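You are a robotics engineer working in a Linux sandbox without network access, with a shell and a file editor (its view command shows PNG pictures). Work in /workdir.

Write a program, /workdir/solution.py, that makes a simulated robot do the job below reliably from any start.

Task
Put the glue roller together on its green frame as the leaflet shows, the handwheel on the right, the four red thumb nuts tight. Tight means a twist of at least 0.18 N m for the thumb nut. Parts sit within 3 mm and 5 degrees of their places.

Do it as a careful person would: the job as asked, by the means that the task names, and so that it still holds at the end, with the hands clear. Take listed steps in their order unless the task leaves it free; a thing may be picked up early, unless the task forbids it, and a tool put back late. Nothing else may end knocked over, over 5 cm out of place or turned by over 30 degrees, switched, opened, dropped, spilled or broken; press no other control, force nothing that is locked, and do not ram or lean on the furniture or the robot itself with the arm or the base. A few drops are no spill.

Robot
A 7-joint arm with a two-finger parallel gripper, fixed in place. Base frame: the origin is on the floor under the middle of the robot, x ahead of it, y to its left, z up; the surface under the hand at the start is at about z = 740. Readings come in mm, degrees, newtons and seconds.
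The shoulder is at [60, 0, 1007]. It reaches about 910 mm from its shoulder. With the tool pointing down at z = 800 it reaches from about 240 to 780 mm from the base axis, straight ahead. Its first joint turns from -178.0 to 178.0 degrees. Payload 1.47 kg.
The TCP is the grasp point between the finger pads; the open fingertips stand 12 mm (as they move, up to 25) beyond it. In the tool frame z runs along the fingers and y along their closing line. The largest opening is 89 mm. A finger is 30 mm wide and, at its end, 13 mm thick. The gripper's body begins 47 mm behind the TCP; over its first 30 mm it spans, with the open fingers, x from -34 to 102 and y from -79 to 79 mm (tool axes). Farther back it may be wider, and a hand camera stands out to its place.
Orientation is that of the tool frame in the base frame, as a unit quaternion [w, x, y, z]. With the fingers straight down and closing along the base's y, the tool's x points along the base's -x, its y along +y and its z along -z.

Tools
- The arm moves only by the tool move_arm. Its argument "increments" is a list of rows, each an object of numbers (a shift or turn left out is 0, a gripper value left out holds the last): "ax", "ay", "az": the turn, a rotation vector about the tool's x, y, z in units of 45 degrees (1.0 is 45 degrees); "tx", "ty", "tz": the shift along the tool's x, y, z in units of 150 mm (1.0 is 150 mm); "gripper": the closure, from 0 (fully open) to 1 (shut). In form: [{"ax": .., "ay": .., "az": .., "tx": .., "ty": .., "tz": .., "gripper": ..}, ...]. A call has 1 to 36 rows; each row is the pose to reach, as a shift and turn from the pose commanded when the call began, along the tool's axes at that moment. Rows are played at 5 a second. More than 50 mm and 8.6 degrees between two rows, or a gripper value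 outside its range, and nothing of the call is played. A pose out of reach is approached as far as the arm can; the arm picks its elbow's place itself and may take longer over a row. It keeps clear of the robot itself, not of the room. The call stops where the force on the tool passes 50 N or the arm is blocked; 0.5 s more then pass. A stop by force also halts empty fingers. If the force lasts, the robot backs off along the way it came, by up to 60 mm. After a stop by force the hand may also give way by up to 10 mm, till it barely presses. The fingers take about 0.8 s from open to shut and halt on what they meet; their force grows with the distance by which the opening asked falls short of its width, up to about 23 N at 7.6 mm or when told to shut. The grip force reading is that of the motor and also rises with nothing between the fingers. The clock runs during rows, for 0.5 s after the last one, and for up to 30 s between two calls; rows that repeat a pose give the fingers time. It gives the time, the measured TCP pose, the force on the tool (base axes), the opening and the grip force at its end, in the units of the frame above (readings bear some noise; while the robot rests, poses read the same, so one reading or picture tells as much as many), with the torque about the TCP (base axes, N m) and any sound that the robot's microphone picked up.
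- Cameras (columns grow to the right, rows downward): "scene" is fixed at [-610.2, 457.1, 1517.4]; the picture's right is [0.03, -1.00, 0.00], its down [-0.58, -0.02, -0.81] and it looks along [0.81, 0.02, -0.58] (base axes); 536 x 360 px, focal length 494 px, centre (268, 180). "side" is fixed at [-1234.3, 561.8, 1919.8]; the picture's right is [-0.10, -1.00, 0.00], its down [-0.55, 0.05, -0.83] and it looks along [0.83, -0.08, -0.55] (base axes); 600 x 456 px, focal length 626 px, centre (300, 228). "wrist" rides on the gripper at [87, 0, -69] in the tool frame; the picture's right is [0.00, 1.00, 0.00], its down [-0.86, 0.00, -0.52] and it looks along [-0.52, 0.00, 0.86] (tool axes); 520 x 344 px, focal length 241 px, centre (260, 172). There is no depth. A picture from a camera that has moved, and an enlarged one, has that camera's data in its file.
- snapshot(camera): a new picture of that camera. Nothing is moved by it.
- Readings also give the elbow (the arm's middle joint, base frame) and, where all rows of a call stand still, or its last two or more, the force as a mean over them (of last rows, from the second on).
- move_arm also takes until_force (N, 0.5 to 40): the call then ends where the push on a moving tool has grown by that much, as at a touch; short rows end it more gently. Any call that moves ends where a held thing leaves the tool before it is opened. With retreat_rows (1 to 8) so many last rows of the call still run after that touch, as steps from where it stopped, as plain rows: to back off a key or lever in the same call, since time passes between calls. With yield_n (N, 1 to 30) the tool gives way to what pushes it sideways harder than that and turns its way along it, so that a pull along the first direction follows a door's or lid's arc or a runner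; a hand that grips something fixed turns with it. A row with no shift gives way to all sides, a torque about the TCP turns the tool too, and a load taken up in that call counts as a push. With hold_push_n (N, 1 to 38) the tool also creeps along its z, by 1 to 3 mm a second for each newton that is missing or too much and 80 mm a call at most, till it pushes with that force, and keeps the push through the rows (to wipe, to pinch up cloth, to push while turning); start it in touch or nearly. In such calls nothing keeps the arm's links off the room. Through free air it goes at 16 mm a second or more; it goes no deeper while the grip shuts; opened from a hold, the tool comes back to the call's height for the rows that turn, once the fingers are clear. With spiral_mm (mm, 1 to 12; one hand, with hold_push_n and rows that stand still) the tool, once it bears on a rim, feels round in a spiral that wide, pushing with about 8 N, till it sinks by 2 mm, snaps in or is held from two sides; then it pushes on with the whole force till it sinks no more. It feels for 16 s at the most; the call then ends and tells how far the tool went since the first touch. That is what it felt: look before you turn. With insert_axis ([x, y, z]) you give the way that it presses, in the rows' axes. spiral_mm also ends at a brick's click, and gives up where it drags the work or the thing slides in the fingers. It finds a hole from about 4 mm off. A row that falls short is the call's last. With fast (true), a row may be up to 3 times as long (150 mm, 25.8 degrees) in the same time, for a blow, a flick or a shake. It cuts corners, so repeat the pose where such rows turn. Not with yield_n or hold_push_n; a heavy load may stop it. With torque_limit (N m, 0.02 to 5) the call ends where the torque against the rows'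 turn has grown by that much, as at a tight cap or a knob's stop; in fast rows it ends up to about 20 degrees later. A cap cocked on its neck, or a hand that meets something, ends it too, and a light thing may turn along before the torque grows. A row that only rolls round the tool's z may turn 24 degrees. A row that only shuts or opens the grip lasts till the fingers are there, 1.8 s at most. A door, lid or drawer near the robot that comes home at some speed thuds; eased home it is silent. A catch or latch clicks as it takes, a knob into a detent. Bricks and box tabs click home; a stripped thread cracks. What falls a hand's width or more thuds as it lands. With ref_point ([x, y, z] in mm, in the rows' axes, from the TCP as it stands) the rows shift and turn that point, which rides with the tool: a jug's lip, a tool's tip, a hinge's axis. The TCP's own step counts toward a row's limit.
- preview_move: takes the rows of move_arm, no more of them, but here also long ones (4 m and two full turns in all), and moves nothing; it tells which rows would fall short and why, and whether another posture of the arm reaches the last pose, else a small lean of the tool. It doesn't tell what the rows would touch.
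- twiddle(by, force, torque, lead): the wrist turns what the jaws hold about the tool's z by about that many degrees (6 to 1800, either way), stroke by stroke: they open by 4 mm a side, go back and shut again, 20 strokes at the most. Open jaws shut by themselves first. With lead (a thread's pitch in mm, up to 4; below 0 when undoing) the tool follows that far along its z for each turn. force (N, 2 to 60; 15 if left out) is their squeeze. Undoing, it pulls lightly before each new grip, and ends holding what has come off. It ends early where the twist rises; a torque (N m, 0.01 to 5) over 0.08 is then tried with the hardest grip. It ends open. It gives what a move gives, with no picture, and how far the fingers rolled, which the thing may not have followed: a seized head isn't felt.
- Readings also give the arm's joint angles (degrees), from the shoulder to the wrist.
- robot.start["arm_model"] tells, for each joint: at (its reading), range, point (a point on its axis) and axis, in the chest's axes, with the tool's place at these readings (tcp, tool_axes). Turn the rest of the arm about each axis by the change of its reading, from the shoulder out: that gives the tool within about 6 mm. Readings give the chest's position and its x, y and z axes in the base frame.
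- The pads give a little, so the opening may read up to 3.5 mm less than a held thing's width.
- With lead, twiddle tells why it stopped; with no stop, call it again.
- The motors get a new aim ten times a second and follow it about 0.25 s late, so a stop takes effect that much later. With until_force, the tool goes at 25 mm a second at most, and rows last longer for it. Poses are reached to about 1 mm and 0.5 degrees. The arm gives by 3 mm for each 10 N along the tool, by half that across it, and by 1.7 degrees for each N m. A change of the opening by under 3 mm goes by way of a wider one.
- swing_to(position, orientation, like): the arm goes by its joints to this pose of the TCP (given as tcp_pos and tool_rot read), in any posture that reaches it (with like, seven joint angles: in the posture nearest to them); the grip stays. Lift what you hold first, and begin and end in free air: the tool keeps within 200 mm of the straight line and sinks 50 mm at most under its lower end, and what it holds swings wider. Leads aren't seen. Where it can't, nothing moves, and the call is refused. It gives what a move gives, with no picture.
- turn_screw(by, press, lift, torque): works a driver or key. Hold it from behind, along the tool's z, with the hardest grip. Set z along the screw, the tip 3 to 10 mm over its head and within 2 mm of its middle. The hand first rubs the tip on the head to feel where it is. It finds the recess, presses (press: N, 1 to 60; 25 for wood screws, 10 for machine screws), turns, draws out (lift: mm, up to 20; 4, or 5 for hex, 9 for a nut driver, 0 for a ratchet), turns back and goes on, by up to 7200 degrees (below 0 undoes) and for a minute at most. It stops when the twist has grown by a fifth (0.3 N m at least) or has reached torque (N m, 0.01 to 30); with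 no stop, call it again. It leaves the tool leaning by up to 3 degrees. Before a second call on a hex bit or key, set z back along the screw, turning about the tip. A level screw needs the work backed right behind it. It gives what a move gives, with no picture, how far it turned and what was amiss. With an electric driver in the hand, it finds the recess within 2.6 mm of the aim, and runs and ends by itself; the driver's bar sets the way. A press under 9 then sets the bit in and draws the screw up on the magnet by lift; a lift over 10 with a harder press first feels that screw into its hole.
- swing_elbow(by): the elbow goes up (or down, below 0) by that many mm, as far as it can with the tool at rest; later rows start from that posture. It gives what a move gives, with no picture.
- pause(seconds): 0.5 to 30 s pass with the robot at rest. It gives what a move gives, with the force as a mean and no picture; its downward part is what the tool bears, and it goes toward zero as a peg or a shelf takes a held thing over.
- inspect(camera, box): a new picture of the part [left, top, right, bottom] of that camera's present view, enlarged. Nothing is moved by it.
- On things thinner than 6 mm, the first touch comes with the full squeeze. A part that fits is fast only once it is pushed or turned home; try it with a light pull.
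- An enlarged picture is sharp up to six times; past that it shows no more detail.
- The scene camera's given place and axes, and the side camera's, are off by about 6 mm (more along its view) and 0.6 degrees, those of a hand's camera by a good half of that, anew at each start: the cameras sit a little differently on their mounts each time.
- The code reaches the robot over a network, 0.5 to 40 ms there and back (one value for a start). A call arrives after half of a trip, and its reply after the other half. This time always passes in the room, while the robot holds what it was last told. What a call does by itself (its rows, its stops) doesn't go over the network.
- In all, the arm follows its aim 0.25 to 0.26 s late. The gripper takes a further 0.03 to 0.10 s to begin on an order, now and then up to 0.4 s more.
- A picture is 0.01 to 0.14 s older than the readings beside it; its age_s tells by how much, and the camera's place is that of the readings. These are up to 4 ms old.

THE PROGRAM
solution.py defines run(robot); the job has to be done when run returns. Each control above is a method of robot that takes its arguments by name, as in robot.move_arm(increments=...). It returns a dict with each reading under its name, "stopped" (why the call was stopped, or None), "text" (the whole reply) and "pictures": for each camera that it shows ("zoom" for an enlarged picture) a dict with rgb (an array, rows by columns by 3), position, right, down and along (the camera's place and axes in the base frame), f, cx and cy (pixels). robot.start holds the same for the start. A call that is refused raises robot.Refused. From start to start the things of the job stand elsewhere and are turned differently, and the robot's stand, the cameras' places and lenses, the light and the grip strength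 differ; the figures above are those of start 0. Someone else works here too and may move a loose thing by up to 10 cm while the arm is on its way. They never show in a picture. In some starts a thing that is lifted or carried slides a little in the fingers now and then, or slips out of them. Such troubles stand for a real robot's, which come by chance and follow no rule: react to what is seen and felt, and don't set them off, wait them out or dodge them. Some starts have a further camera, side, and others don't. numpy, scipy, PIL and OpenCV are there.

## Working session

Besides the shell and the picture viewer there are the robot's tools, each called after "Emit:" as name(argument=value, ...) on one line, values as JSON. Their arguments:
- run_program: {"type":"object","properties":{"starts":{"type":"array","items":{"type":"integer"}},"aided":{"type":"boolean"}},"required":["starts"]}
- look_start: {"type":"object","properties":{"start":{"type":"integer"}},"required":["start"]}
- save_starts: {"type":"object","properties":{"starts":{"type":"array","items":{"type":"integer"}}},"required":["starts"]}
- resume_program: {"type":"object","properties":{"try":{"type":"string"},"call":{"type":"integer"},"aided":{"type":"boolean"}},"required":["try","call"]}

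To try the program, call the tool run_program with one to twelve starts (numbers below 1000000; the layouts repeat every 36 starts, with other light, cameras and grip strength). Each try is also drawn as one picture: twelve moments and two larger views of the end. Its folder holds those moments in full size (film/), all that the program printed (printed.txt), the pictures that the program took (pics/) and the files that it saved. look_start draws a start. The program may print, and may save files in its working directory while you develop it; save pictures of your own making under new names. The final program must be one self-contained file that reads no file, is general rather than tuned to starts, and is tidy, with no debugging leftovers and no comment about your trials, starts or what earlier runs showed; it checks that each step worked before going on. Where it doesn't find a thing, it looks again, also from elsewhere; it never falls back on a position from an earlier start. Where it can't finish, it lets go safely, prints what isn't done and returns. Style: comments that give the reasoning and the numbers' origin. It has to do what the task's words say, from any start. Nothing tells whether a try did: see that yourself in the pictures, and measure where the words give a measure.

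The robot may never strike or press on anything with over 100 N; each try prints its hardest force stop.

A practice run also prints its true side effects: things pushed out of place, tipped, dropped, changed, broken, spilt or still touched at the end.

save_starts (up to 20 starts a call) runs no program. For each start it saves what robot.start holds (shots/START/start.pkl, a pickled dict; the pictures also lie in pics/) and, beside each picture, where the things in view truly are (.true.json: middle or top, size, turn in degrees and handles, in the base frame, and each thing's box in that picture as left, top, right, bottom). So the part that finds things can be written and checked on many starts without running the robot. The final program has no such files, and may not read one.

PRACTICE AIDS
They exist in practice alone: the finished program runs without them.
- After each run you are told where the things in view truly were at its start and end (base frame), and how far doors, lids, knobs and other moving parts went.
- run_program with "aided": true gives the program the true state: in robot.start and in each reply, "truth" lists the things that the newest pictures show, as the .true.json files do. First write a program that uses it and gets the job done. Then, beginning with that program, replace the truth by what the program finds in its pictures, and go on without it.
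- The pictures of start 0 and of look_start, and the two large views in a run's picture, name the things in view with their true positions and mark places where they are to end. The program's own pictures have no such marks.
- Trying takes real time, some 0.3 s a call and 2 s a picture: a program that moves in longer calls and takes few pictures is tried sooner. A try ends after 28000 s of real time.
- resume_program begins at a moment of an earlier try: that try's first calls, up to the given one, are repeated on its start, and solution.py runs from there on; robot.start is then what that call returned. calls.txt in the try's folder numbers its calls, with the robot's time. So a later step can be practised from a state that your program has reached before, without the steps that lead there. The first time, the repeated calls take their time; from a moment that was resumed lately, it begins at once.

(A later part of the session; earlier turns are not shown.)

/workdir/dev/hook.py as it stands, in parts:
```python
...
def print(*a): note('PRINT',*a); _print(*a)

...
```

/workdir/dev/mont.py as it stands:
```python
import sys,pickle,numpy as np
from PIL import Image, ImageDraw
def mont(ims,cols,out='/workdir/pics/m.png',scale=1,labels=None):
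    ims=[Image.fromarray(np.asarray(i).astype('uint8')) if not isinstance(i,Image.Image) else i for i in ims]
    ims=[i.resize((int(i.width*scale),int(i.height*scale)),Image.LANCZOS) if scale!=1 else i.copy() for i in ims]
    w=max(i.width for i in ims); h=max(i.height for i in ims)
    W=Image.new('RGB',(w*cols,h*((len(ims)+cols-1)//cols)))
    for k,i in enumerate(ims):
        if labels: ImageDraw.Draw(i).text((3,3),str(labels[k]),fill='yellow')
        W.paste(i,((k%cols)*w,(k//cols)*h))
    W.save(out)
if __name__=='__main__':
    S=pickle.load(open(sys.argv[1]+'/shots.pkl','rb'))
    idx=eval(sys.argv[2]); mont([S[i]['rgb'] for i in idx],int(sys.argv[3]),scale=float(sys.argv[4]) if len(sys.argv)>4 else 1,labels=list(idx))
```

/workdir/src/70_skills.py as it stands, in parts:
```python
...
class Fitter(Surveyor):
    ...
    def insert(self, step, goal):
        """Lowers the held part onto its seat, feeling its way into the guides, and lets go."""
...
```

Emit:
run_program(starts=[144,145,146,147,148,149,150,151,152,153,154,155], aided=true)

```text
start 144: the program ran to its end; ended at 21 s after 16 calls; force stops 0; side effects: none; picture: runs/031_start144/film.png
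truly, at the start (base frame, mm): steel glue roller middle [29.0, 507.0, 778.0], turned -45.0 degrees; rubber roller middle [82.0, 577.0, 778.0], turned -45.0 degrees; glue trough middle [189.0, 584.0, 754.0], turned -51.0 degrees; feed table middle [654.0, 66.0, 755.0], turned -40.0 degrees; orange wiper bar middle [361.0, 460.0, 765.0], turned -45.0 degrees; brass bearing block middle [397.0, 254.0, 750.0], turned -127.0 degrees; white spacer block middle [477.0, 148.0, 777.0], turned 28.0 degrees; black bearing block middle [611.0, 305.0, 751.0], turned 149.0 degrees; bridge bar middle [583.0, 208.0, 761.0], turned -45.0 degrees; brass bearing block middle [540.0, 363.0, 750.0], turned -11.0 degrees; white spacer block middle [342.0, 190.0, 777.0], turned -61.0 degrees; black bearing block middle [301.0, 462.0, 751.0], turned 77.0 degrees; bridge bar middle [619.0, 173.0, 761.0], turned -45.0 degrees; thumb nut middle [475.0, 306.0, 748.0], turned 75.0 degrees; thumb nut middle [416.0, 167.0, 748.0], turned -60.0 degrees; thumb nut middle [471.0, 395.0, 748.0], turned -159.0 degrees
truly, at the end (base frame, mm): steel glue roller middle [29.0, 507.0, 778.0], turned -45.0 degrees; rubber roller middle [82.0, 577.0, 778.0], turned -45.0 degrees; glue trough middle [189.0, 584.0, 754.0], turned -51.0 degrees; feed table middle [654.0, 66.0, 755.0], turned -40.0 degrees; orange wiper bar middle [361.0, 460.0, 765.0], turned -45.0 degrees; brass bearing block middle [397.0, 254.0, 750.0], turned -127.0 degrees; white spacer block middle [477.0, 148.0, 777.0], turned 28.0 degrees; black bearing block middle [611.0, 305.0, 751.0], turned 149.0 degrees; bridge bar middle [583.0, 208.0, 761.0], turned -45.0 degrees; brass bearing block middle [540.0, 363.0, 750.0], turned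 -11.0 degrees; white spacer block middle [342.0, 190.0, 777.0], turned -61.0 degrees; black bearing block middle [301.0, 462.0, 751.0], turned 77.0 degrees; bridge bar middle [619.0, 173.0, 761.0], turned -45.0 degrees; thumb nut middle [475.0, 306.0, 748.0], turned 75.0 degrees; thumb nut middle [416.0, 167.0, 748.0], turned -60.0 degrees; thumb nut middle [471.0, 395.0, 748.0], turned -159.0 degrees
Stopped: zero-size array to reduction operation minimum which has no identity. Not done: brass bearing block, brass bearing block, glue trough, steel glue roller, feed table, orange wiper bar, white spacer block, white spacer block, rubber roller, black bearing block, black bearing block, bridge bar, bridge bar, thumb nut, thumb nut, thumb nut, thumb nut
{'aside': 180, 'swings': 1, 'back': 115} 18 {'move_arm': (8, 8), 'swing_elbow': (1, 1), 'snapshot': (4, 3), 'inspect': (3, 2)}

start 145: the program ran to its end; ended at 2426 s after 820 calls; force stops 0; side effects: none; picture: runs/031_start145/film.png
truly, at the start (base frame, mm): steel glue roller middle [65.0, 472.0, 778.0], turned -45.0 degrees; rubber roller middle [117.0, 541.0, 778.0], turned -45.0 degrees; glue trough middle [212.0, 562.0, 754.0], turned -36.0 degrees; feed table middle [699.0, 75.0, 750.0], turned -127.0 degrees; orange wiper bar middle [396.0, 424.0, 765.0], turned -45.0 degrees; brass bearing block middle [453.0, 210.0, 750.0], turned -136.0 degrees; white spacer block middle [559.0, 106.0, 777.0], turned -92.0 degrees; black bearing block middle [139.0, 331.0, 751.0], turned -154.0 degrees; bridge bar middle [619.0, 173.0, 761.0], turned -45.0 degrees; brass bearing block middle [211.0, 434.0, 750.0], turned 51.0 degrees; white spacer block middle [652.0, 304.0, 777.0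], turned 128.0 degrees; black bearing block middle [586.0, -63.0, 751.0], turned 160.0 degrees; bridge bar middle [654.0, 138.0, 761.0], turned -45.0 degrees; thumb nut middle [421.0, 120.0, 748.0], turned 54.0 degrees; thumb nut middle [526.0, 215.0, 748.0], turned -119.0 degrees; thumb nut middle [546.0, 361.0, 748.0], turned 152.0 degrees
truly, at the end (base frame, mm): steel glue roller middle [319.0, 332.0, 789.0], turned -45.0 degrees; rubber roller middle [312.0, 339.0, 863.0], turned -45.0 degrees; glue trough middle [312.0, 339.0, 766.0], turned -45.0 degrees; feed table middle [255.0, 282.0, 816.0], turned -45.0 degrees; orange wiper bar middle [332.0, 359.0, 803.0], turned -45.0 degrees; brass bearing block middle [372.0, 279.0, 780.0], turned -45.0 degrees; white spacer block middle [251.0, 399.0, 827.0], turned -45.0 degrees; black bearing block middle [371.0, 279.0, 874.0], turned 135.0 degrees; bridge bar middle [252.0, 399.0, 889.0], turned -46.0 degrees; brass bearing block middle [251.0, 400.0, 780.0], turned 135.0 degrees; white spacer block middle [372.0, 279.0, 827.0], turned 135.0 degrees; black bearing block middle [251.0, 399.0, 874.0], turned 135.0 degrees; bridge bar middle [372.0, 279.0, 889.0], turned -45.0 degrees; thumb nut middle [395.0, 303.0, 902.0], turned 9.0 degrees; thumb nut middle [348.0, 256.0, 902.0], turned -173.0 degrees; thumb nut middle [274.0, 423.0, 902.0], turned 156.0 degrees
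feed table: the arm was stopped: stopped in row 5: the held thing left the tool; the commanded pose is now the measured one
The glue roller is together; the thumb nuts bore 0.30, 0.30, 0.30, 0.30 N m.
{'aside': 135, 'swings': 12, 'back': 131} 1899 {'move_arm': (618, 763), 'snapshot': (2, 2), 'inspect': (170, 81), 'swing_elbow': (12, 6), 'twiddle': (18, 515)}

start 146: the program ran to its end; ended at 2662 s after 908 calls; force stops 0; side effects: none; picture: runs/031_start146/film.png
truly, at the start (base frame, mm): steel glue roller middle [529.0, 388.0, 778.0], turned -90.0 degrees; rubber roller middle [616.0, 400.0, 778.0], turned -90.0 degrees; glue trough middle [699.0, 324.0, 754.0], turned -88.0 degrees; feed table middle [712.0, -345.0, 750.0], turned -17.0 degrees; orange wiper bar middle [730.0, 120.0, 765.0], turned -90.0 degrees; brass bearing block middle [703.0, -108.0, 750.0], turned 106.0 degrees; white spacer block middle [690.0, -24.0, 777.0], turned 19.0 degrees; black bearing block middle [580.0, -84.0, 751.0], turned -171.0 degrees; bridge bar middle [710.0, -215.0, 761.0], turned -90.0 degrees; brass bearing block middle [480.0, 125.0, 750.0], turned 94.0 degrees; white spacer block middle [466.0, -345.0, 777.0], turned -113.0 degrees; black bearing block middle [691.0, 101.0, 751.0], turned -144.0 degrees; bridge bar middle [710.0, -265.0, 761.0], turned -90.0 degrees; thumb nut middle [566.0, -35.0, 748.0], turned -91.0 degrees; thumb nut middle [607.0, -148.0, 748.0], turned 109.0 degrees; thumb nut middle [847.0, 101.0, 748.0], turned -161.0 degrees
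truly, at the end (base frame, mm): steel glue roller middle [610.0, 106.0, 789.0], turned -90.0 degrees; rubber roller middle [611.0, 120.0, 863.0], turned -90.0 degrees; glue trough middle [611.0, 120.0, 766.0], turned -90.0 degrees; feed table middle [530.0, 119.0, 816.0], turned 90.0 degrees; orange wiper bar middle [639.0, 120.0, 803.0], turned -90.0 degrees; brass bearing block middle [610.0, 35.0, 780.0], turned 90.0 degrees; white spacer block middle [610.0, 205.0, 827.0], turned 90.0 degrees; black bearing block middle [610.0, 205.0, 874.0], turned -90.0 degrees; bridge bar middle [610.0, 204.0, 889.0], turned -90.0 degrees; brass bearing block middle [610.0, 205.0, 780.0], turned 90.0 degrees; white spacer block middle [610.0, 35.0, 826.0], turned -90.0 degrees; black bearing block middle [610.0, 35.0, 874.0], turned -90.0 degrees; bridge bar middle [609.0, 34.0, 889.0], turned -90.0 degrees; thumb nut middle [643.0, 35.0, 902.0], turned -34.0 degrees; thumb nut middle [577.0, 205.0, 902.0], turned 65.0 degrees; thumb nut middle [577.0, 35.0, 902.0], turned -89.0 degrees
feed table: the arm was stopped: stopped in row 9: the held thing left the tool; the commanded pose is now the measured one
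black bearing block: the fingers found no black bearing block between them
The glue roller is together; the thumb nuts bore 0.30, 0.30, 0.30, 0.30 N m.
{'aside': 187, 'swings': 1, 'back': 47} 1959 {'move_arm': (698, 860), 'swing_elbow': (1, 1), 'snapshot': (2, 2), 'inspect': (191, 88), 'twiddle': (16, 499)}

start 147: the program ran to its end; ended at 2460 s after 837 calls; force stops 0; side effects: none; picture: runs/031_start147/film.png
truly, at the start (base frame, mm): steel glue roller middle [-6.0, 613.0, 778.0], turned -45.0 degrees; rubber roller middle [47.0, 683.0, 778.0], turned -45.0 degrees; glue trough middle [140.0, 694.0, 754.0], turned -42.0 degrees; feed table middle [456.0, 134.0, 763.0], turned -35.0 degrees; orange wiper bar middle [325.0, 566.0, 765.0], turned -45.0 degrees; brass bearing block middle [373.0, 459.0, 750.0], turned -153.0 degrees; white spacer block middle [286.0, 318.0, 777.0], turned 42.0 degrees; black bearing block middle [642.0, 210.0, 751.0], turned -3.0 degrees; bridge bar middle [548.0, 315.0, 761.0], turned -45.0 degrees; brass bearing block middle [187.0, 326.0, 750.0], turned 59.0 degrees; white spacer block middle [314.0, 273.0, 777.0], turned 164.0 degrees; black bearing block middle [433.0, 575.0, 751.0], turned 60.0 degrees; bridge bar middle [583.0, 279.0, 761.0], turned -45.0 degrees; thumb nut middle [383.0, 346.0, 748.0], turned 71.0 degrees; thumb nut middle [404.0, 410.0, 748.0], turned 16.0 degrees; thumb nut middle [415.0, 288.0, 748.0], turned 39.0 degrees
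truly, at the end (base frame, mm): steel glue roller middle [249.0, 473.0, 789.0], turned -45.0 degrees; rubber roller middle [240.0, 481.0, 863.0], turned -45.0 degrees; glue trough middle [240.0, 481.0, 766.0], turned 135.0 degrees; feed table middle [183.0, 424.0, 816.0], turned 135.0 degrees; orange wiper bar middle [260.0, 501.0, 803.0], turned -45.0 degrees; brass bearing block middle [301.0, 421.0, 780.0], turned -45.0 degrees; white spacer block middle [180.0, 541.0, 827.0], turned -45.0 degrees; black bearing block middle [301.0, 420.0, 874.0], turned -45.0 degrees; bridge bar middle [180.0, 541.0, 889.0], turned -46.0 degrees; brass bearing block middle [181.0, 541.0, 780.0], turned -45.0 degrees; white spacer block middle [301.0, 420.0, 827.0], turned 135.0 degrees; black bearing block middle [180.0, 541.0, 874.0], turned -45.0 degrees; bridge bar middle [301.0, 421.0, 889.0], turned -46.0 degrees; thumb nut middle [277.0, 397.0, 902.0], turned -31.0 degrees; thumb nut middle [324.0, 444.0, 902.0], turned -20.0 degrees; thumb nut middle [204.0, 564.0, 902.0], turned 2.0 degrees
brass bearing block: the brass bearing block is not to be seen on its seat
thumb nut: the fingers found no thumb nut between them
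The glue roller is together; the thumb nuts bore 0.30, 0.30, 0.30, 0.30 N m.
{'aside': 142, 'swings': 6, 'back': 102} 1900 {'move_arm': (633, 813), 'snapshot': (2, 1), 'inspect': (180, 84), 'swing_elbow': (6, 3), 'twiddle': (16, 509)}

start 148: the program ran to its end; ended at 2323 s after 784 calls; force stops 0; side effects: none; picture: runs/031_start148/film.png
truly, at the start (base frame, mm): steel glue roller middle [135.0, 543.0, 778.0], turned -45.0 degrees; rubber roller middle [188.0, 612.0, 778.0], turned -45.0 degrees; glue trough middle [278.0, 648.0, 754.0], turned -53.0 degrees; feed table middle [598.0, 78.0, 766.0], turned 30.0 degrees; orange wiper bar middle [467.0, 495.0, 765.0], turned -45.0 degrees; brass bearing block middle [216.0, 387.0, 750.0], turned 102.0 degrees; white spacer block middle [686.0, -16.0, 777.0], turned -168.0 degrees; black bearing block middle [486.0, 416.0, 751.0], turned 88.0 degrees; bridge bar middle [689.0, 244.0, 761.0], turned -45.0 degrees; brass bearing block middle [523.0, 127.0, 750.0], turned -8.0 degrees; white spacer block middle [647.0, 299.0, 777.0], turned 23.0 degrees; black bearing block middle [494.0, 218.0, 751.0], turned 94.0 degrees; bridge bar middle [725.0, 208.0, 761.0], turned -45.0 degrees; thumb nut middle [468.0, 274.0, 748.0], turned 48.0 degrees; thumb nut middle [553.0, 405.0, 748.0], turned 153.0 degrees; thumb nut middle [611.0, 451.0, 748.0], turned 178.0 degrees
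truly, at the end (base frame, mm): steel glue roller middle [391.0, 402.0, 789.0], turned -45.0 degrees; rubber roller middle [382.0, 410.0, 863.0], turned -45.0 degrees; glue trough middle [381.0, 410.0, 766.0], turned 135.0 degrees; feed table middle [326.0, 353.0, 816.0], turned 135.0 degrees; orange wiper bar middle [402.0, 430.0, 803.0], turned -45.0 degrees; brass bearing block middle [442.0, 350.0, 780.0], turned 135.0 degrees; white spacer block middle [322.0, 470.0, 827.0], turned -45.0 degrees; black bearing block middle [322.0, 470.0, 874.0], turned 135.0 degrees; bridge bar middle [322.0, 469.0, 889.0], turned -45.0 degrees; brass bearing block middle [322.0, 470.0, 780.0], turned -45.0 degrees; white spacer block middle [442.0, 350.0, 827.0], turned -45.0 degrees; black bearing block middle [442.0, 349.0, 874.0], turned 135.0 degrees; bridge bar middle [442.0, 349.0, 889.0], turned -46.0 degrees; thumb nut middle [419.0, 327.0, 902.0], turned 83.0 degrees; thumb nut middle [345.0, 493.0, 902.0], turned 68.0 degrees; thumb nut middle [298.0, 447.0, 902.0], turned 101.0 degrees
The glue roller is together; the thumb nuts bore 0.30, 0.30, 0.30, 0.30 N m.
{'aside': 77, 'swings': 0, 'back': 72} 1744 {'move_arm': (604, 748), 'snapshot': (2, 2), 'inspect': (161, 74), 'twiddle': (17, 487)}

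start 149: the program ran to its end; ended at 2289 s after 788 calls; force stops 0; side effects: none; picture: runs/031_start149/film.png
truly, at the start (base frame, mm): steel glue roller middle [100.0, 578.0, 778.0], turned -45.0 degrees; rubber roller middle [153.0, 647.0, 778.0], turned -45.0 degrees; glue trough middle [258.0, 652.0, 754.0], turned -45.0 degrees; feed table middle [598.0, 131.0, 767.0], turned 45.0 degrees; orange wiper bar middle [431.0, 530.0, 765.0], turned -45.0 degrees; brass bearing block middle [159.0, 424.0, 750.0], turned -118.0 degrees; white spacer block middle [690.0, 13.0, 777.0], turned -121.0 degrees; black bearing block middle [455.0, 180.0, 751.0], turned 114.0 degrees; bridge bar middle [654.0, 279.0, 761.0], turned -45.0 degrees; brass bearing block middle [366.0, 253.0, 750.0], turned 42.0 degrees; white spacer block middle [785.0, 248.0, 777.0], turned 164.0 degrees; black bearing block middle [750.0, 122.0, 751.0], turned -9.0 degrees; bridge bar middle [689.0, 244.0, 761.0], turned -45.0 degrees; thumb nut middle [481.0, 299.0, 748.0], turned 48.0 degrees; thumb nut middle [551.0, 332.0, 748.0], turned 20.0 degrees; thumb nut middle [520.0, 529.0, 748.0], turned -14.0 degrees
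truly, at the end (base frame, mm): steel glue roller middle [355.0, 438.0, 789.0], turned -45.0 degrees; rubber roller middle [346.0, 447.0, 863.0], turned -45.0 degrees; glue trough middle [348.0, 445.0, 766.0], turned 135.0 degrees; feed table middle [291.0, 389.0, 816.0], turned 135.0 degrees; orange wiper bar middle [367.0, 465.0, 803.0], turned -45.0 degrees; brass bearing block middle [407.0, 385.0, 780.0], turned 135.0 degrees; white spacer block middle [407.0, 385.0, 827.0], turned 135.0 degrees; black bearing block middle [407.0, 385.0, 874.0], turned 135.0 degrees; bridge bar middle [287.0, 505.0, 889.0], turned -45.0 degrees; brass bearing block middle [287.0, 506.0, 780.0], turned 135.0 degrees; white spacer block middle [287.0, 505.0, 827.0], turned -45.0 degrees; black bearing block middle [287.0, 505.0, 874.0], turned -45.0 degrees; bridge bar middle [407.0, 384.0, 889.0], turned -45.0 degrees; thumb nut middle [383.0, 362.0, 902.0], turned -14.0 degrees; thumb nut middle [263.0, 482.0, 902.0], turned -20.0 degrees; thumb nut middle [430.0, 409.0, 902.0], turned -116.0 degrees
white spacer block: the arm fell short of a pose
The glue roller is together; the thumb nuts bore 0.30, 0.30, 0.30, 0.30 N m.
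{'aside': 154, 'swings': 3, 'back': 51} 1755 {'move_arm': (605, 739), 'snapshot': (2, 2), 'inspect': (161, 76), 'swing_elbow': (3, 2), 'swing_to': (1, 1), 'twiddle': (16, 475)}

start 150: the program ran to its end; ended at 1990 s after 839 calls; force stops 0; side effects: none; picture: runs/031_start150/film.png
truly, at the start (base frame, mm): steel glue roller middle [379.0, 438.0, 778.0], turned -90.0 degrees; rubber roller middle [466.0, 450.0, 778.0], turned -90.0 degrees; glue trough middle [546.0, 376.0, 754.0], turned -86.0 degrees; feed table middle [578.0, 4.0, 766.0], turned 43.0 degrees; orange wiper bar middle [580.0, 170.0, 765.0], turned -90.0 degrees; brass bearing block middle [660.0, -213.0, 750.0], turned -59.0 degrees; white spacer block middle [376.0, -31.0, 777.0], turned 102.0 degrees; black bearing block middle [355.0, 28.0, 751.0], turned -86.0 degrees; bridge bar middle [560.0, -165.0, 761.0], turned -90.0 degrees; brass bearing block middle [647.0, 109.0, 750.0], turned 159.0 degrees; white spacer block middle [675.0, 16.0, 777.0], turned 82.0 degrees; black bearing block middle [455.0, -334.0, 751.0], turned 77.0 degrees; bridge bar middle [560.0, -215.0, 761.0], turned -90.0 degrees; thumb nut middle [514.0, 16.0, 748.0], turned 20.0 degrees; thumb nut middle [559.0, -59.0, 749.0], turned -160.0 degrees; thumb nut middle [575.0, 37.0, 750.0], turned 18.0 degrees
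truly, at the end (base frame, mm): steel glue roller middle [461.0, 158.0, 789.0], turned -90.0 degrees; rubber roller middle [460.0, 169.0, 863.0], turned -90.0 degrees; glue trough middle [461.0, 169.0, 766.0], turned -90.0 degrees; feed table middle [381.0, 170.0, 816.0], turned 90.0 degrees; orange wiper bar middle [489.0, 170.0, 803.0], turned -90.0 degrees; brass bearing block middle [460.0, 255.0, 780.0], turned 90.0 degrees; white spacer block middle [460.0, 255.0, 827.0], turned 90.0 degrees; black bearing block middle [460.0, 85.0, 875.0], turned -90.0 degrees; bridge bar middle [459.0, 254.0, 890.0], turned -90.0 degrees; brass bearing block middle [460.0, 85.0, 780.0], turned 90.0 degrees; white spacer block middle [460.0, 85.0, 827.0], turned 90.0 degrees; black bearing block middle [460.0, 255.0, 874.0], turned 90.0 degrees; bridge bar middle [460.0, 85.0, 890.0], turned -90.0 degrees; thumb nut middle [427.0, 255.0, 902.0], turned 113.0 degrees; thumb nut middle [547.0, -47.0, 752.0], turned -139.0 degrees; thumb nut middle [571.0, 40.0, 748.0], turned 18.0 degrees
feed table: the thumb nut is no longer where it was seen
feed table: the feed table slipped out of the fingers
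thumb nut: the arm was stopped: stopped in row 4: the arm was blocked (hand on something outside); the commanded pose is now the measured one
thumb nut: the arm was stopped: stopped in row 4: the arm was blocked (hand on something outside); the commanded pose is now the measured one
thumb nut: the arm was stopped: stopped in row 4: the arm was blocked (hand on something outside); the commanded pose is now the measured one
thumb nut: the arm was stopped: stopped in row 2: the arm was blocked (hand on something outside); the commanded pose is now the measured one
thumb nut: the arm was stopped: stopped in row 4: the arm was blocked (hand on something outside); the commanded pose is now the measured one
thumb nut: the arm was stopped: stopped in row 4: the arm was blocked (hand on something outside); the commanded pose is now the measured one
thumb nut: the arm was stopped: stopped in row 3: the arm was blocked (hand on something outside); the commanded pose is now the measured one
thumb nut: the fingers met something on the way to the thumb nut
thumb nut: the arm was stopped: stopped in row 2: the arm was blocked (hand on something outside); the commanded pose is now the measured one
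thumb nut: the fingers met something on the way to the thumb nut
thumb nut: the arm was stopped: stopped in row 3: the arm was blocked (hand on something outside); the commanded pose is now the measured one
thumb nut: the arm was stopped: stopped in row 2: the arm was blocked (hand on something outside); the commanded pose is now the measured one
Stopped: the thumb nut could not be fitted. Not done: thumb nut, thumb nut, thumb nut
{'aside': 120, 'swings': 13, 'back': 156} 1612 {'move_arm': (639, 799), 'snapshot': (2, 1), 'inspect': (182, 84), 'swing_elbow': (13, 8), 'twiddle': (3, 104)}

start 151: the program ran to its end; ended at 2965 s after 1023 calls; force stops 0; side effects: none; picture: runs/031_start151/film.png
truly, at the start (base frame, mm): steel glue roller middle [135.0, 543.0, 778.0], turned -45.0 degrees; rubber roller middle [188.0, 612.0, 778.0], turned -45.0 degrees; glue trough middle [269.0, 670.0, 754.0], turned -40.0 degrees; feed table middle [740.0, 68.0, 750.0], turned -130.0 degrees; orange wiper bar middle [467.0, 495.0, 765.0], turned -45.0 degrees; brass bearing block middle [234.0, 372.0, 750.0], turned -136.0 degrees; white spacer block middle [401.0, 222.0, 777.0], turned 71.0 degrees; black bearing block middle [485.0, 283.0, 751.0], turned 111.0 degrees; bridge bar middle [689.0, 244.0, 761.0], turned -45.0 degrees; brass bearing block middle [462.0, 174.0, 750.0], turned -124.0 degrees; white spacer block middle [595.0, 234.0, 777.0], turned -113.0 degrees; black bearing block middle [597.0, 445.0, 751.0], turned -107.0 degrees; bridge bar middle [725.0, 209.0, 761.0], turned -45.0 degrees; thumb nut middle [537.0, 390.0, 748.0], turned 20.0 degrees; thumb nut middle [521.0, 243.0, 748.0], turned 26.0 degrees; thumb nut middle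 [634.0, 366.0, 748.0], turned 64.0 degrees
truly, at the end (base frame, mm): steel glue roller middle [391.0, 403.0, 789.0], turned -45.0 degrees; rubber roller middle [383.0, 409.0, 863.0], turned -45.0 degrees; glue trough middle [381.0, 411.0, 766.0], turned -45.0 degrees; feed table middle [326.0, 354.0, 816.0], turned -45.0 degrees; orange wiper bar middle [402.0, 430.0, 803.0], turned -45.0 degrees; brass bearing block middle [442.0, 350.0, 780.0], turned 135.0 degrees; white spacer block middle [442.0, 350.0, 827.0], turned 135.0 degrees; black bearing block middle [322.0, 470.0, 874.0], turned -45.0 degrees; bridge bar middle [322.0, 470.0, 889.0], turned -46.0 degrees; brass bearing block middle [322.0, 470.0, 780.0], turned -45.0 degrees; white spacer block middle [322.0, 470.0, 827.0], turned -45.0 degrees; black bearing block middle [442.0, 350.0, 874.0], turned -45.0 degrees; bridge bar middle [442.0, 350.0, 889.0], turned -46.0 degrees; thumb nut middle [345.0, 494.0, 902.0], turned 23.0 degrees; thumb nut middle [419.0, 327.0, 902.0], turned -9.0 degrees; thumb nut middle [298.0, 447.0, 902.0], turned 64.0 degrees
brass bearing block: the arm was stopped: stopped in row 12: the held thing left the tool; the commanded pose is now the measured one
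brass bearing block: the brass bearing block slipped out of the fingers
black bearing block: the arm was stopped: stopped in row 2: the held thing left the tool; the commanded pose is now the measured one
The glue roller is together; the thumb nuts bore 0.30, 0.30, 0.30, 0.30 N m.
{'aside': 106, 'swings': 2, 'back': 70} 2318 {'move_arm': (783, 995), 'snapshot': (2, 1), 'inspect': (220, 102), 'swing_elbow': (2, 2), 'twiddle': (16, 483)}

start 152: the program ran to its end; ended at 2360 s after 799 calls; force stops 0; side effects: none; picture: runs/031_start152/film.png
truly, at the start (base frame, mm): steel glue roller middle [379.0, 438.0, 778.0], turned -90.0 degrees; rubber roller middle [466.0, 450.0, 778.0], turned -90.0 degrees; glue trough middle [545.0, 401.0, 754.0], turned -87.0 degrees; feed table middle [598.0, -63.0, 758.0], turned -33.0 degrees; orange wiper bar middle [580.0, 170.0, 765.0], turned -90.0 degrees; brass bearing block middle [311.0, 201.0, 750.0], turned -11.0 degrees; white spacer block middle [451.0, -43.0, 777.0], turned -178.0 degrees; black bearing block middle [532.0, 292.0, 751.0], turned 139.0 degrees; bridge bar middle [560.0, -165.0, 761.0], turned -90.0 degrees; brass bearing block middle [377.0, -89.0, 750.0], turned 127.0 degrees; white spacer block middle [671.0, 140.0, 777.0], turned -154.0 degrees; black bearing block middle [396.0, -335.0, 751.0], turned 5.0 degrees; bridge bar middle [560.0, -215.0, 761.0], turned -90.0 degrees; thumb nut middle [507.0, 23.0, 748.0], turned 122.0 degrees; thumb nut middle [557.0, -77.0, 750.0], turned 19.0 degrees; thumb nut middle [570.0, 46.0, 748.0], turned 73.0 degrees
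truly, at the end (base frame, mm): steel glue roller middle [461.0, 158.0, 789.0], turned -90.0 degrees; rubber roller middle [460.0, 170.0, 863.0], turned -90.0 degrees; glue trough middle [461.0, 170.0, 766.0], turned 90.0 degrees; feed table middle [380.0, 170.0, 816.0], turned -90.0 degrees; orange wiper bar middle [489.0, 171.0, 803.0], turned -90.0 degrees; brass bearing block middle [460.0, 255.0, 780.0], turned -90.0 degrees; white spacer block middle [460.0, 255.0, 826.0], turned -90.0 degrees; black bearing block middle [460.0, 255.0, 874.0], turned 90.0 degrees; bridge bar middle [460.0, 254.0, 889.0], turned -90.0 degrees; brass bearing block middle [460.0, 85.0, 780.0], turned 90.0 degrees; white spacer block middle [460.0, 85.0, 827.0], turned -90.0 degrees; black bearing block middle [460.0, 85.0, 874.0], turned 90.0 degrees; bridge bar middle [460.0, 85.0, 889.0], turned -91.0 degrees; thumb nut middle [493.0, 85.0, 902.0], turned 115.0 degrees; thumb nut middle [493.0, 255.0, 902.0], turned 17.0 degrees; thumb nut middle [427.0, 255.0, 902.0], turned 47.0 degrees
The glue roller is together; the thumb nuts bore 0.30, 0.30, 0.30, 0.30 N m.
{'aside': 205, 'swings': 9, 'back': 120} 1781 {'move_arm': (600, 751), 'swing_elbow': (9, 6), 'snapshot': (2, 1), 'inspect': (172, 84), 'twiddle': (16, 489)}

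start 153: the program ran to its end; ended at 2314 s after 755 calls; force stops 0; side effects: none; picture: runs/031_start153/film.png
truly, at the start (base frame, mm): steel glue roller middle [65.0, 543.0, 778.0], turned -45.0 degrees; rubber roller middle [117.0, 612.0, 778.0], turned -45.0 degrees; glue trough middle [168.0, 678.0, 754.0], turned -38.0 degrees; feed table middle [594.0, 22.0, 760.0], turned -32.0 degrees; orange wiper bar middle [396.0, 495.0, 765.0], turned -45.0 degrees; brass bearing block middle [148.0, 385.0, 750.0], turned 158.0 degrees; white spacer block middle [411.0, 250.0, 777.0], turned 48.0 degrees; black bearing block middle [747.0, 194.0, 751.0], turned 154.0 degrees; bridge bar middle [619.0, 244.0, 761.0], turned -45.0 degrees; brass bearing block middle [554.0, 412.0, 750.0], turned 67.0 degrees; white spacer block middle [451.0, 105.0, 777.0], turned 5.0 degrees; black bearing block middle [483.0, 390.0, 751.0], turned -114.0 degrees; bridge bar middle [654.0, 208.0, 761.0], turned -45.0 degrees; thumb nut middle [428.0, 188.0, 748.0], turned 175.0 degrees; thumb nut middle [483.0, 227.0, 748.0], turned 174.0 degrees; thumb nut middle [522.0, 507.0, 748.0], turned 99.0 degrees
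truly, at the end (base frame, mm): steel glue roller middle [320.0, 402.0, 789.0], turned -45.0 degrees; rubber roller middle [312.0, 410.0, 863.0], turned -45.0 degrees; glue trough middle [311.0, 409.0, 766.0], turned -45.0 degrees; feed table middle [255.0, 353.0, 816.0], turned 135.0 degrees; orange wiper bar middle [332.0, 430.0, 803.0], turned -45.0 degrees; brass bearing block middle [251.0, 470.0, 780.0], turned 135.0 degrees; white spacer block middle [371.0, 350.0, 827.0], turned 135.0 degrees; black bearing block middle [372.0, 350.0, 874.0], turned 135.0 degrees; bridge bar middle [251.0, 470.0, 889.0], turned -45.0 degrees; brass bearing block middle [371.0, 349.0, 780.0], turned 135.0 degrees; white spacer block middle [251.0, 470.0, 827.0], turned -45.0 degrees; black bearing block middle [251.0, 470.0, 874.0], turned -45.0 degrees; bridge bar middle [372.0, 350.0, 889.0], turned -45.0 degrees; thumb nut middle [348.0, 327.0, 902.0], turned 130.0 degrees; thumb nut middle [395.0, 373.0, 902.0], turned 130.0 degrees; thumb nut middle [274.0, 494.0, 902.0], turned -173.0 degrees
The glue roller is together; the thumb nuts bore 0.30, 0.30, 0.30, 0.30 N m.
{'aside': 106, 'swings': 0, 'back': 113} 1727 {'move_arm': (580, 705), 'snapshot': (2, 1), 'inspect': (156, 75), 'twiddle': (17, 534)}

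start 154: the program ran to its end; ended at 2427 s after 820 calls; force stops 0; side effects: none; picture: runs/031_start154/film.png
truly, at the start (base frame, mm): steel glue roller middle [-6.0, 543.0, 778.0], turned -45.0 degrees; rubber roller middle [46.0, 612.0, 778.0], turned -45.0 degrees; glue trough middle [142.0, 625.0, 754.0], turned -51.0 degrees; feed table middle [359.0, 182.0, 750.0], turned -78.0 degrees; orange wiper bar middle [325.0, 495.0, 765.0], turned -45.0 degrees; brass bearing block middle [383.0, 276.0, 750.0], turned 30.0 degrees; white spacer block middle [642.0, 123.0, 777.0], turned 179.0 degrees; black bearing block middle [416.0, 102.0, 751.0], turned 127.0 degrees; bridge bar middle [548.0, 244.0, 761.0], turned -45.0 degrees; brass bearing block middle [702.0, 251.0, 750.0], turned -9.0 degrees; white spacer block middle [235.0, 242.0, 777.0], turned -8.0 degrees; black bearing block middle [603.0, 70.0, 751.0], turned 105.0 degrees; bridge bar middle [583.0, 209.0, 761.0], turned -45.0 degrees; thumb nut middle [428.0, 333.0, 748.0], turned -71.0 degrees; thumb nut middle [430.0, 250.0, 748.0], turned 46.0 degrees; thumb nut middle [366.0, 543.0, 748.0], turned -176.0 degrees
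truly, at the end (base frame, mm): steel glue roller middle [249.0, 402.0, 789.0], turned -45.0 degrees; rubber roller middle [242.0, 409.0, 863.0], turned -45.0 degrees; glue trough middle [240.0, 411.0, 766.0], turned -45.0 degrees; feed table middle [184.0, 353.0, 816.0], turned -45.0 degrees; orange wiper bar middle [260.0, 431.0, 803.0], turned -45.0 degrees; brass bearing block middle [180.0, 470.0, 780.0], turned 135.0 degrees; white spacer block middle [180.0, 470.0, 827.0], turned 135.0 degrees; black bearing block middle [301.0, 350.0, 874.0], turned 135.0 degrees; bridge bar middle [180.0, 470.0, 889.0], turned -45.0 degrees; brass bearing block middle [300.0, 350.0, 780.0], turned 135.0 degrees; white spacer block middle [301.0, 350.0, 827.0], turned -45.0 degrees; black bearing block middle [180.0, 470.0, 874.0], turned 135.0 degrees; bridge bar middle [300.0, 350.0, 889.0], turned -45.0 degrees; thumb nut middle [204.0, 494.0, 902.0], turned -108.0 degrees; thumb nut middle [277.0, 327.0, 902.0], turned 16.0 degrees; thumb nut middle [324.0, 373.0, 902.0], turned 62.0 degrees
brass bearing block: the fingers found no brass bearing block between them
The glue roller is together; the thumb nuts bore 0.30, 0.30, 0.30, 0.30 N m.
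{'aside': 148, 'swings': 10, 'back': 149} 1920 {'move_arm': (619, 758), 'snapshot': (2, 1), 'inspect': (173, 83), 'swing_elbow': (10, 6), 'twiddle': (16, 502)}

start 155: the program ran to its end; ended at 2652 s after 937 calls; force stops 0; side effects: none; picture: runs/031_start155/film.png
truly, at the start (base frame, mm): steel glue roller middle [135.0, 613.0, 778.0], turned -45.0 degrees; rubber roller middle [188.0, 683.0, 778.0], turned -45.0 degrees; glue trough middle [186.0, 805.0, 754.0], turned 134.0 degrees; feed table middle [708.0, 134.0, 760.0], turned 157.0 degrees; orange wiper bar middle [467.0, 566.0, 765.0], turned -45.0 degrees; brass bearing block middle [711.0, 460.0, 750.0], turned -92.0 degrees; white spacer block middle [487.0, 339.0, 777.0], turned 58.0 degrees; black bearing block middle [510.0, 277.0, 751.0], turned 17.0 degrees; bridge bar middle [689.0, 315.0, 761.0], turned -45.0 degrees; brass bearing block middle [498.0, 188.0, 750.0], turned -137.0 degrees; white spacer block middle [443.0, 250.0, 777.0], turned -135.0 degrees; black bearing block middle [759.0, 416.0, 751.0], turned -157.0 degrees; bridge bar middle [725.0, 279.0, 761.0], turned -45.0 degrees; thumb nut middle [536.0, 454.0, 748.0], turned -115.0 degrees; thumb nut middle [593.0, 357.0, 748.0], turned 76.0 degrees; thumb nut middle [603.0, 472.0, 748.0], turned 60.0 degrees
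truly, at the end (base frame, mm): steel glue roller middle [390.0, 473.0, 789.0], turned -45.0 degrees; rubber roller middle [381.0, 482.0, 863.0], turned -45.0 degrees; glue trough middle [381.0, 481.0, 766.0], turned -45.0 degrees; feed table middle [325.0, 424.0, 816.0], turned -45.0 degrees; orange wiper bar middle [403.0, 501.0, 803.0], turned -45.0 degrees; brass bearing block middle [442.0, 420.0, 780.0], turned 135.0 degrees; white spacer block middle [442.0, 420.0, 827.0], turned 135.0 degrees; black bearing block middle [442.0, 420.0, 874.0], turned -45.0 degrees; bridge bar middle [442.0, 420.0, 889.0], turned -45.0 degrees; brass bearing block middle [322.0, 541.0, 780.0], turned -45.0 degrees; white spacer block middle [322.0, 540.0, 827.0], turned -45.0 degrees; black bearing block middle [322.0, 541.0, 874.0], turned 135.0 degrees; bridge bar middle [322.0, 540.0, 889.0], turned -46.0 degrees; thumb nut middle [465.0, 444.0, 902.0], turned -175.0 degrees; thumb nut middle [345.0, 564.0, 902.0], turned 35.0 degrees; thumb nut middle [419.0, 397.0, 902.0], turned 13.0 degrees
The glue roller is together; the thumb nuts bore 0.30, 0.30, 0.30, 0.30 N m.
{'aside': 111, 'swings': 1, 'back': 27} 1928 {'move_arm': (744, 883), 'snapshot': (2, 2), 'inspect': (174, 78), 'swing_elbow': (1, 1), 'twiddle': (16, 509)}
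```

```bash
cd /workdir; cat runs/031_start144/log.txt | cut -c1-200 | head -30; ls runs/031_start144/pics; cat runs/031_start144/calls.txt | tr '\n' ';'; echo; dev/L 031_start150 330 | awk '/== thumb/{n++} n>=2' | head -50; dev/L 031_start150 250 | awk '/== feed/{n=1} /== orange/{n=0} n'
```

```text
elbow 78.77 -> 60.43
TRACE Traceback (most recent call last):
  File "solution.py", line 2393, in run
    job.begin()
    ~~~~~~~~~^^
  File "solution.py", line 2265, in begin
    self.survey()
    ~~~~~~~~~~~^^
  File "solution.py", line 2458, in _survey2
    _survey(self); note('found',len(self.world.things),'lacks',[k.name for k in PARTS if self.world.lacks(k)],d6(self.mount))
    ~~~~~~~^^^^^^
  File "solution.py", line 1780, in survey
    self.find_frame()
    ~~~~~~~~~~~~~~~^^
  File "solution.py", line 1823, in find_frame
    self.map_bench([view])
    ~~~~~~~~~~~~~~^^^^^^^^
  File "solution.py", line 1840, in map_bench
    world.top = np.array([[xs.min(), xs.max()], [ys.min(), ys.max()]])
                           ~~~~~~^^
    return umr_minimum(a, axis, None, out, keepdims, initial, where)
ValueError: zero-size array to reduction operation minimum which has no identity

PRINT Stopped: zero-size array to reduction operation minimum which has no identity. Not done: brass bearing block, brass bearing block, glue trough, steel glue roller, feed table, orange wiper bar, w
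000_scene.json
000_scene.png
000_side.json
000_side.png
000_wrist.json
000_wrist.png
005_scene.json
005_scene.png
006_side.json
006_side.png
008_zoom.json
008_zoom.png
011_zoom.json
011_zoom.png
012_scene.json
012_scene.png
013_side.json
013_side.png
015_zoom.json
015_zoom.png
1 1.3 s move_arm;2 6.8 s move_arm;3 7.8 s swing_elbow;4 7.8 s snapshot;5 8.0 s snapshot;6 11.1 s move_arm;7 11.1 s inspect;8 13.5 s move_arm;9 13.5 s inspect;10 14.2 s snapshot;11 14.3 s snapshot;12 15.8 s move_arm;13 15.8 s inspect;14 17.8 s move_arm;15 19.1 s move_arm;16 21.4 s move_arm;
== thumb nut 1763.1
examined thumb nut [0.6, 0.5, -0.1, -0.0, -0.0, 1.0] 0.99 2 [265.3, 225.8, -0.1, -0.0, -0.0, 101.6] 0
plan thumb nut seat 2 26.2
STOP stopped in row 4: the arm was blocked (hand on something outside) gap 30.3 [683.7 -96.7 964.5]
GO FAILED row 4: the arm was blocked (hand on something outside) from [612.22 -84.55 965.02] ((26.56), ([-0.02, -0.02, -0. ])) to [686.41 -95.8 964.95] ((26.57), ([-0. , -0.01, 0. ])) posture Posture(stretch=(0.91), twist=(144.72), behind=(-211.63), bend=(88.05)) at [683.7 -96.7 964.5] ((26.48), ([ 0.3 , 0.28, -0. ])) [-9.9, 33.
PRINT thumb nut: row 4: the arm was blocked (hand on something outside)
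STOP stopped in row 11: the arm was blocked (hand on something outside) gap 30.3 [679.3 -97.3 982.9]
plan thumb nut seat 2 26.2
STOP stopped in row 4: the arm was blocked (hand on something outside) gap 30.3 [683.2 -95.8 965.3]
GO FAILED row 4: the arm was blocked (hand on something outside) from [612.55 -84.24 965.07] ((26.50), ([ 0.07, -0.02, 0. ])) to [686.41 -95.8 964.95] ((26.57), ([-0. , -0.01, 0. ])) posture Posture(stretch=(0.91), twist=(144.72), behind=(-211.63), bend=(88.05)) at [683.2 -95.8 965.3] ((26.34), ([ 0.55, 0.34, -0. ])) [-8.9, 33.8
PRINT thumb nut: row 4: the arm was blocked (hand on something outside)
STOP stopped in row 13: the arm was blocked gap 30.3 [676.9 -95.5 984.8]
plan thumb nut seat 2 26.2
STOP stopped in row 4: the arm was blocked (hand on something outside) gap 30.3 [683.9 -96.6 966.1]
GO FAILED row 4: the arm was blocked (hand on something outside) from [612.59 -84.67 965.1 ] ((26.65), ([-0.04, 0. , 0. ])) to [686.41 -95.8 964.95] ((26.57), ([-0. , -0.01, 0. ])) posture Posture(stretch=(0.91), twist=(144.72), behind=(-211.63), bend=(88.05)) at [683.9 -96.6 966.1] ((26.82), ([0.08, 0.33, 0. ])) [-7.8, 33.7, -1
PRINT thumb nut: row 4: the arm was blocked (hand on something outside)
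plan thumb nut seat 2 26.2
STOP stopped in row 2: the arm was blocked (hand on something outside) gap 30.3 [675.8 -97.8 948.2]
GO FAILED row 2: the arm was blocked (hand on something outside) from [686.04 -95.75 964.41] ((26.49), ([ 0.01, 0.05, -0. ])) to [686.41 -95.8 853.14] ((26.57), ([-0. , -0.01, 0. ])) posture Posture(stretch=(0.87), twist=(144.72), behind=(-230.38), bend=(71.94)) at [675.8 -97.8 948.2] ((26.23), ([-0.28, -0.17, 0. ])) [-6.6, 31.3
PRINT thumb nut: row 2: the arm was blocked (hand on something outside)
plan thumb nut seat 2 26.2
STOP stopped in row 4: the arm was blocked (hand on something outside) gap 30.3 [684.2 -95.6 886.6]
GO FAILED row 4: the arm was blocked (hand on something outside) from [686.13 -96.02 965. ] ((26.58), ([ 0.07, -0. , -0. ])) to [686.41 -95.8 853.14] ((26.57), ([-0. , -0.01, 0. ])) posture Posture(stretch=(0.87), twist=(144.72), behind=(-230.38), bend=(71.94)) at [684.2 -95.6 886.6] ((26.59), ([0.05, 0.22, 0. ])) [-5.2, 36.0, -
PRINT thumb nut: row 4: the arm was blocked (hand on something outside)
plan thumb nut seat 2 26.2
STOP stopped in row 2: the arm was blocked gap 30.3 [681.2 -96.2 937.5]
STOP stopped in row 3: the arm was blocked gap 30.3 [679.3 -96.3 945.5]
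STOP stopped in row 4: the arm was blocked (hand on something outside) gap 30.3 [682.9 -94.2 964.8]
GO FAILED row 4: the arm was blocked (hand on something outside) from [612.48 -84.54 964.96] ((26.58), ([0.04, 0.04, 0. ])) to [686.41 -95.8 964.95] ((26.57), ([-0. , -0.01, 0. ])) posture Posture(stretch=(0.91), twist=(144.72), behind=(-211.63), bend=(88.05)) at [682.9 -94.2 964.8] ((26.59), ([0.38, 0.62, 0. ])) [-4.3, 33.9, -6
PRINT thumb nut: row 4: the arm was blocked (hand on something outside)
STOP stopped in row 11: the arm was blocked (hand on something outside) gap 30.3 [675.1 -94.2 978.2]
plan thumb nut seat 2 26.2
STOP stopped in row 3: the arm was blocked (hand on something outside) gap 30.3 [671.7 -93.5 962.2]
GO FAILED row 3: the arm was blocked (hand on something outside) from [612.05 -84.5 965.3 ] ((26.50), ([-0.03, 0.04, -0. ])) to [686.41 -95.8 964.95] ((26.57), ([-0. , -0.01, 0. ])) posture Posture(stretch=(0.91), twist=(144.72), behind=(-211.63), bend=(88.05)) at [671.7 -93.5 962.2] ((27.07), ([ 0.36, 0.5 , -0. ])) [-3.3, 31.0,
PRINT thumb nut: row 3: the arm was blocked (hand on something outside)
plan thumb nut seat 2 26.2
last look [-0.7, -0.3, -0.0, -0.0, 0.0, -1.0] 1.0 1.0
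STOP stopped in row 5: the arm was blocked gap 30.3 [688.9 -97.5 796.1]
met [-1.5, -2.6, -28.0, 0.4, -0.7, 0.2] [-0.3 -0.2 0.7] [0.01, 0.0, -0.02] [-0.0, -0.0, 28.1, -23.5, 178.5, 0.0] ((26.57), ([-0. , -0.01, 0. ]))
PRINT thumb nut: the fingers met something on the way to the thumb nut
STOP stopped in row 2: the arm was blocked (hand on something outside) gap 30.3 [686. -96.7 842.3]
GO FAILED row 2: the arm was blocked (hand on something outside) from [687.95 -97.55 835.2 ] ((26.34), ([-0.3 , -0.52, -0. ])) to [687.95 -97.55 965.21] ((26.34), ([-0.3 , -0.52, -0. ])) posture Posture(stretch=(0.91), twist=(144.79), behind=(-211.), bend=(87.26)) at [686. -96.7 842.3] ((26.34), ([-0.03, -0.11, -0. ])) [-1.8, 39
PRINT thumb nut: row 2: the arm was blocked (hand on something outside)
examined thumb nut [0.2, 0.1, -0.1, -0.0, -0.0, 0.1] 0.99 2 [265.2, 225.9, -0.1, -0.0, -0.0, 101.6] 0
plan thumb nut seat 2 26.2
STOP stopped in row 2: the arm was blocked gap 30.0 [686.9 -95.5 948.9]
last look [-0.7, -0.3, -0.0, -0.0, -0.0, -1.2] 1.0 1.0
STOP stopped in row 11: the arm was blocked (hand on something outside) gap 30.0 [681.1 -95.5 822.8]
met [4.8, 2.6, -54.7, 1.0, -1.4, -0.0] [ 0.5 -0.4 -0.8] [-0.01, 0.01, -0.03] [-0.0, -0.0, 28.1, -23.5, 178.5, 0.0] ((26.66), ([-0.01, -0.01, 0. ]))
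PRINT thumb nut: the fingers met something on the way to the thumb nut
== feed table 535.0
examined feed table [31.4, 1.9, 1.1, -18.8, -20.8, 168.9] 0.89 3 [143.6, 136.9, 11.2, -23.8, 13.8, -59.0] 0
plan feed table aside 8 11
last look [0.8, 1.2, 0.5, 0.0, -0.1, 0.1] 0.66 0.66
gone thumb nut
PRINT feed table: the thumb nut is no longer where it was seen
examined thumb nut [6.5, 0.8, 11.7, -85.4, -39.8, 48.6] 0.9 3 [223.7, 92.4, 11.7, -51.5, -97.5, 101.8] 1
FIND ['thumb nut'] -> [('thumb nut', [223.7, 92.4, 13.6, -51.5, -97.5, 101.8])]
examined feed table [-0.1, 1.3, -1.3, 0.4, -0.1, -0.1] 0.94 3 [144.1, 137.3, 10.3, -23.5, 13.5, -59.0] 0
plan feed table aside 8 11
last look [0.4, 0.1, 0.0, 0.0, -0.2, 0.2] 0.81 0.81
in hand False 0.66 0.91 0.91 [-0.4, -0.2, 1.4, -0.0, 1.1, -0.0]
FIND ['white spacer block', 'thumb nut'] -> [('white spacer block', [156.8, 216.9, -0.0, -0.0, 0.0, 175.8]), ('thumb nut', [130.4, 110.8, -0.0, -0.0, 0.0, 107.4])]
examined feed table [-0.9, -0.3, -0.0, 0.0, 0.0, 0.1] 0.98 2 [491.3, 140.6, -0.0, 0.0, 0.0, -59.9] 0
plan feed table seat 8 54
last look [-0.8, 0.0, -0.0, 0.0, 0.0, -0.0] 0.91 0.91
PRINT feed table: the feed table slipped out of the fingers
examined feed table [0.4, 0.0, 0.0, 0.0, 0.0, -0.0] 0.93 3 [491.2, 140.5, -1.5, -0.1, -0.4, 120.6] 0
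FIND ['feed table'] -> [('feed table', [491.2, 140.5, 0.3, -0.1, -0.4, 120.6])]
examined bridge bar [0.0, -0.2, -0.1, 0.0, 0.0, -0.0] 0.97 3 [335.2, 99.8, 16.7, -0.0, 0.0, 179.9] 0
examined bridge bar [-0.1, -0.5, 0.2, 0.5, 0.6, 180.0] 0.96 3 [385.3, 100.1, 16.9, 0.3, -0.4, -0.2] 0
plan feed table seat 8 54
last look [0.5, 0.3, -0.1, 0.0, -0.1, -0.0] 0.9 0.9
in hand False 0.73 0.87 0.91 [-0.8, 0.5, 1.1, 0.0, -0.7, -0.0]
fall 0.0
down [0.4, 0.1, 1.2, -0.2, 0.0, -0.0] [-0.3 0.5 -1.9]
seat [-0.2, -0.6, -1.1, -0.2, 0.1, -0.0] 0.98 2
```

```bash
cd /workdir; cat > /tmp/t.py <<'E'
import sys; sys.path.insert(0,'dev')
from mont import *
d='runs/031_start144/pics/'
mont([Image.open(d+f+'.png').resize((520,344)) for f in ['005_scene','006_side','008_zoom','011_zoom','012_scene','015_zoom']],3,scale=1)
import pickle; S=pickle.load(open('runs/031_start150/state14.pkl','rb')); print(S['world']['top'],S['world']['walls'],S['frame']['T'][:3,3])
E
python3 /tmp/t.py; dev/L 031_start150 700 | grep "GO F" | head -3 | cut -c250-
```

```text
[[-712.  616.]
 [-164.  268.]] [(array([-2.90461616e-04,  9.99999924e-01,  2.58269241e-04]), np.float64(903.4585745723957)), (array([ 2.90461616e-04, -9.99999924e-01, -2.58269241e-04]), np.float64(468.5414254276042)), (array([9.99999906e-01, 2.90378358e-04, 3.22345851e-04]), np.float64(750.8747921449474))] [460.58710815 169.40125024 740.00295877]
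 bend=(88.05)) at [683.7 -96.7 964.5] ((26.48), ([ 0.3 , 0.28, -0. ])) [-9.9, 33.8, 1.6, 70.6, -0.8, 76.1, 145.1] [ 3.23 -0.11 0.7 ] 30.3
bend=(88.05)) at [683.2 -95.8 965.3] ((26.34), ([ 0.55, 0.34, -0. ])) [-8.9, 33.8, 0.1, 70.4, 0.1, 76.5, 144.8] [ 2.84 -1.14 0.74] 30.3
nd=(88.05)) at [683.9 -96.6 966.1] ((26.82), ([0.08, 0.33, 0. ])) [-7.8, 33.7, -1.4, 70.4, 0.7, 76.2, 144.0] [ 2. -0.59 1.67] 30.3
```

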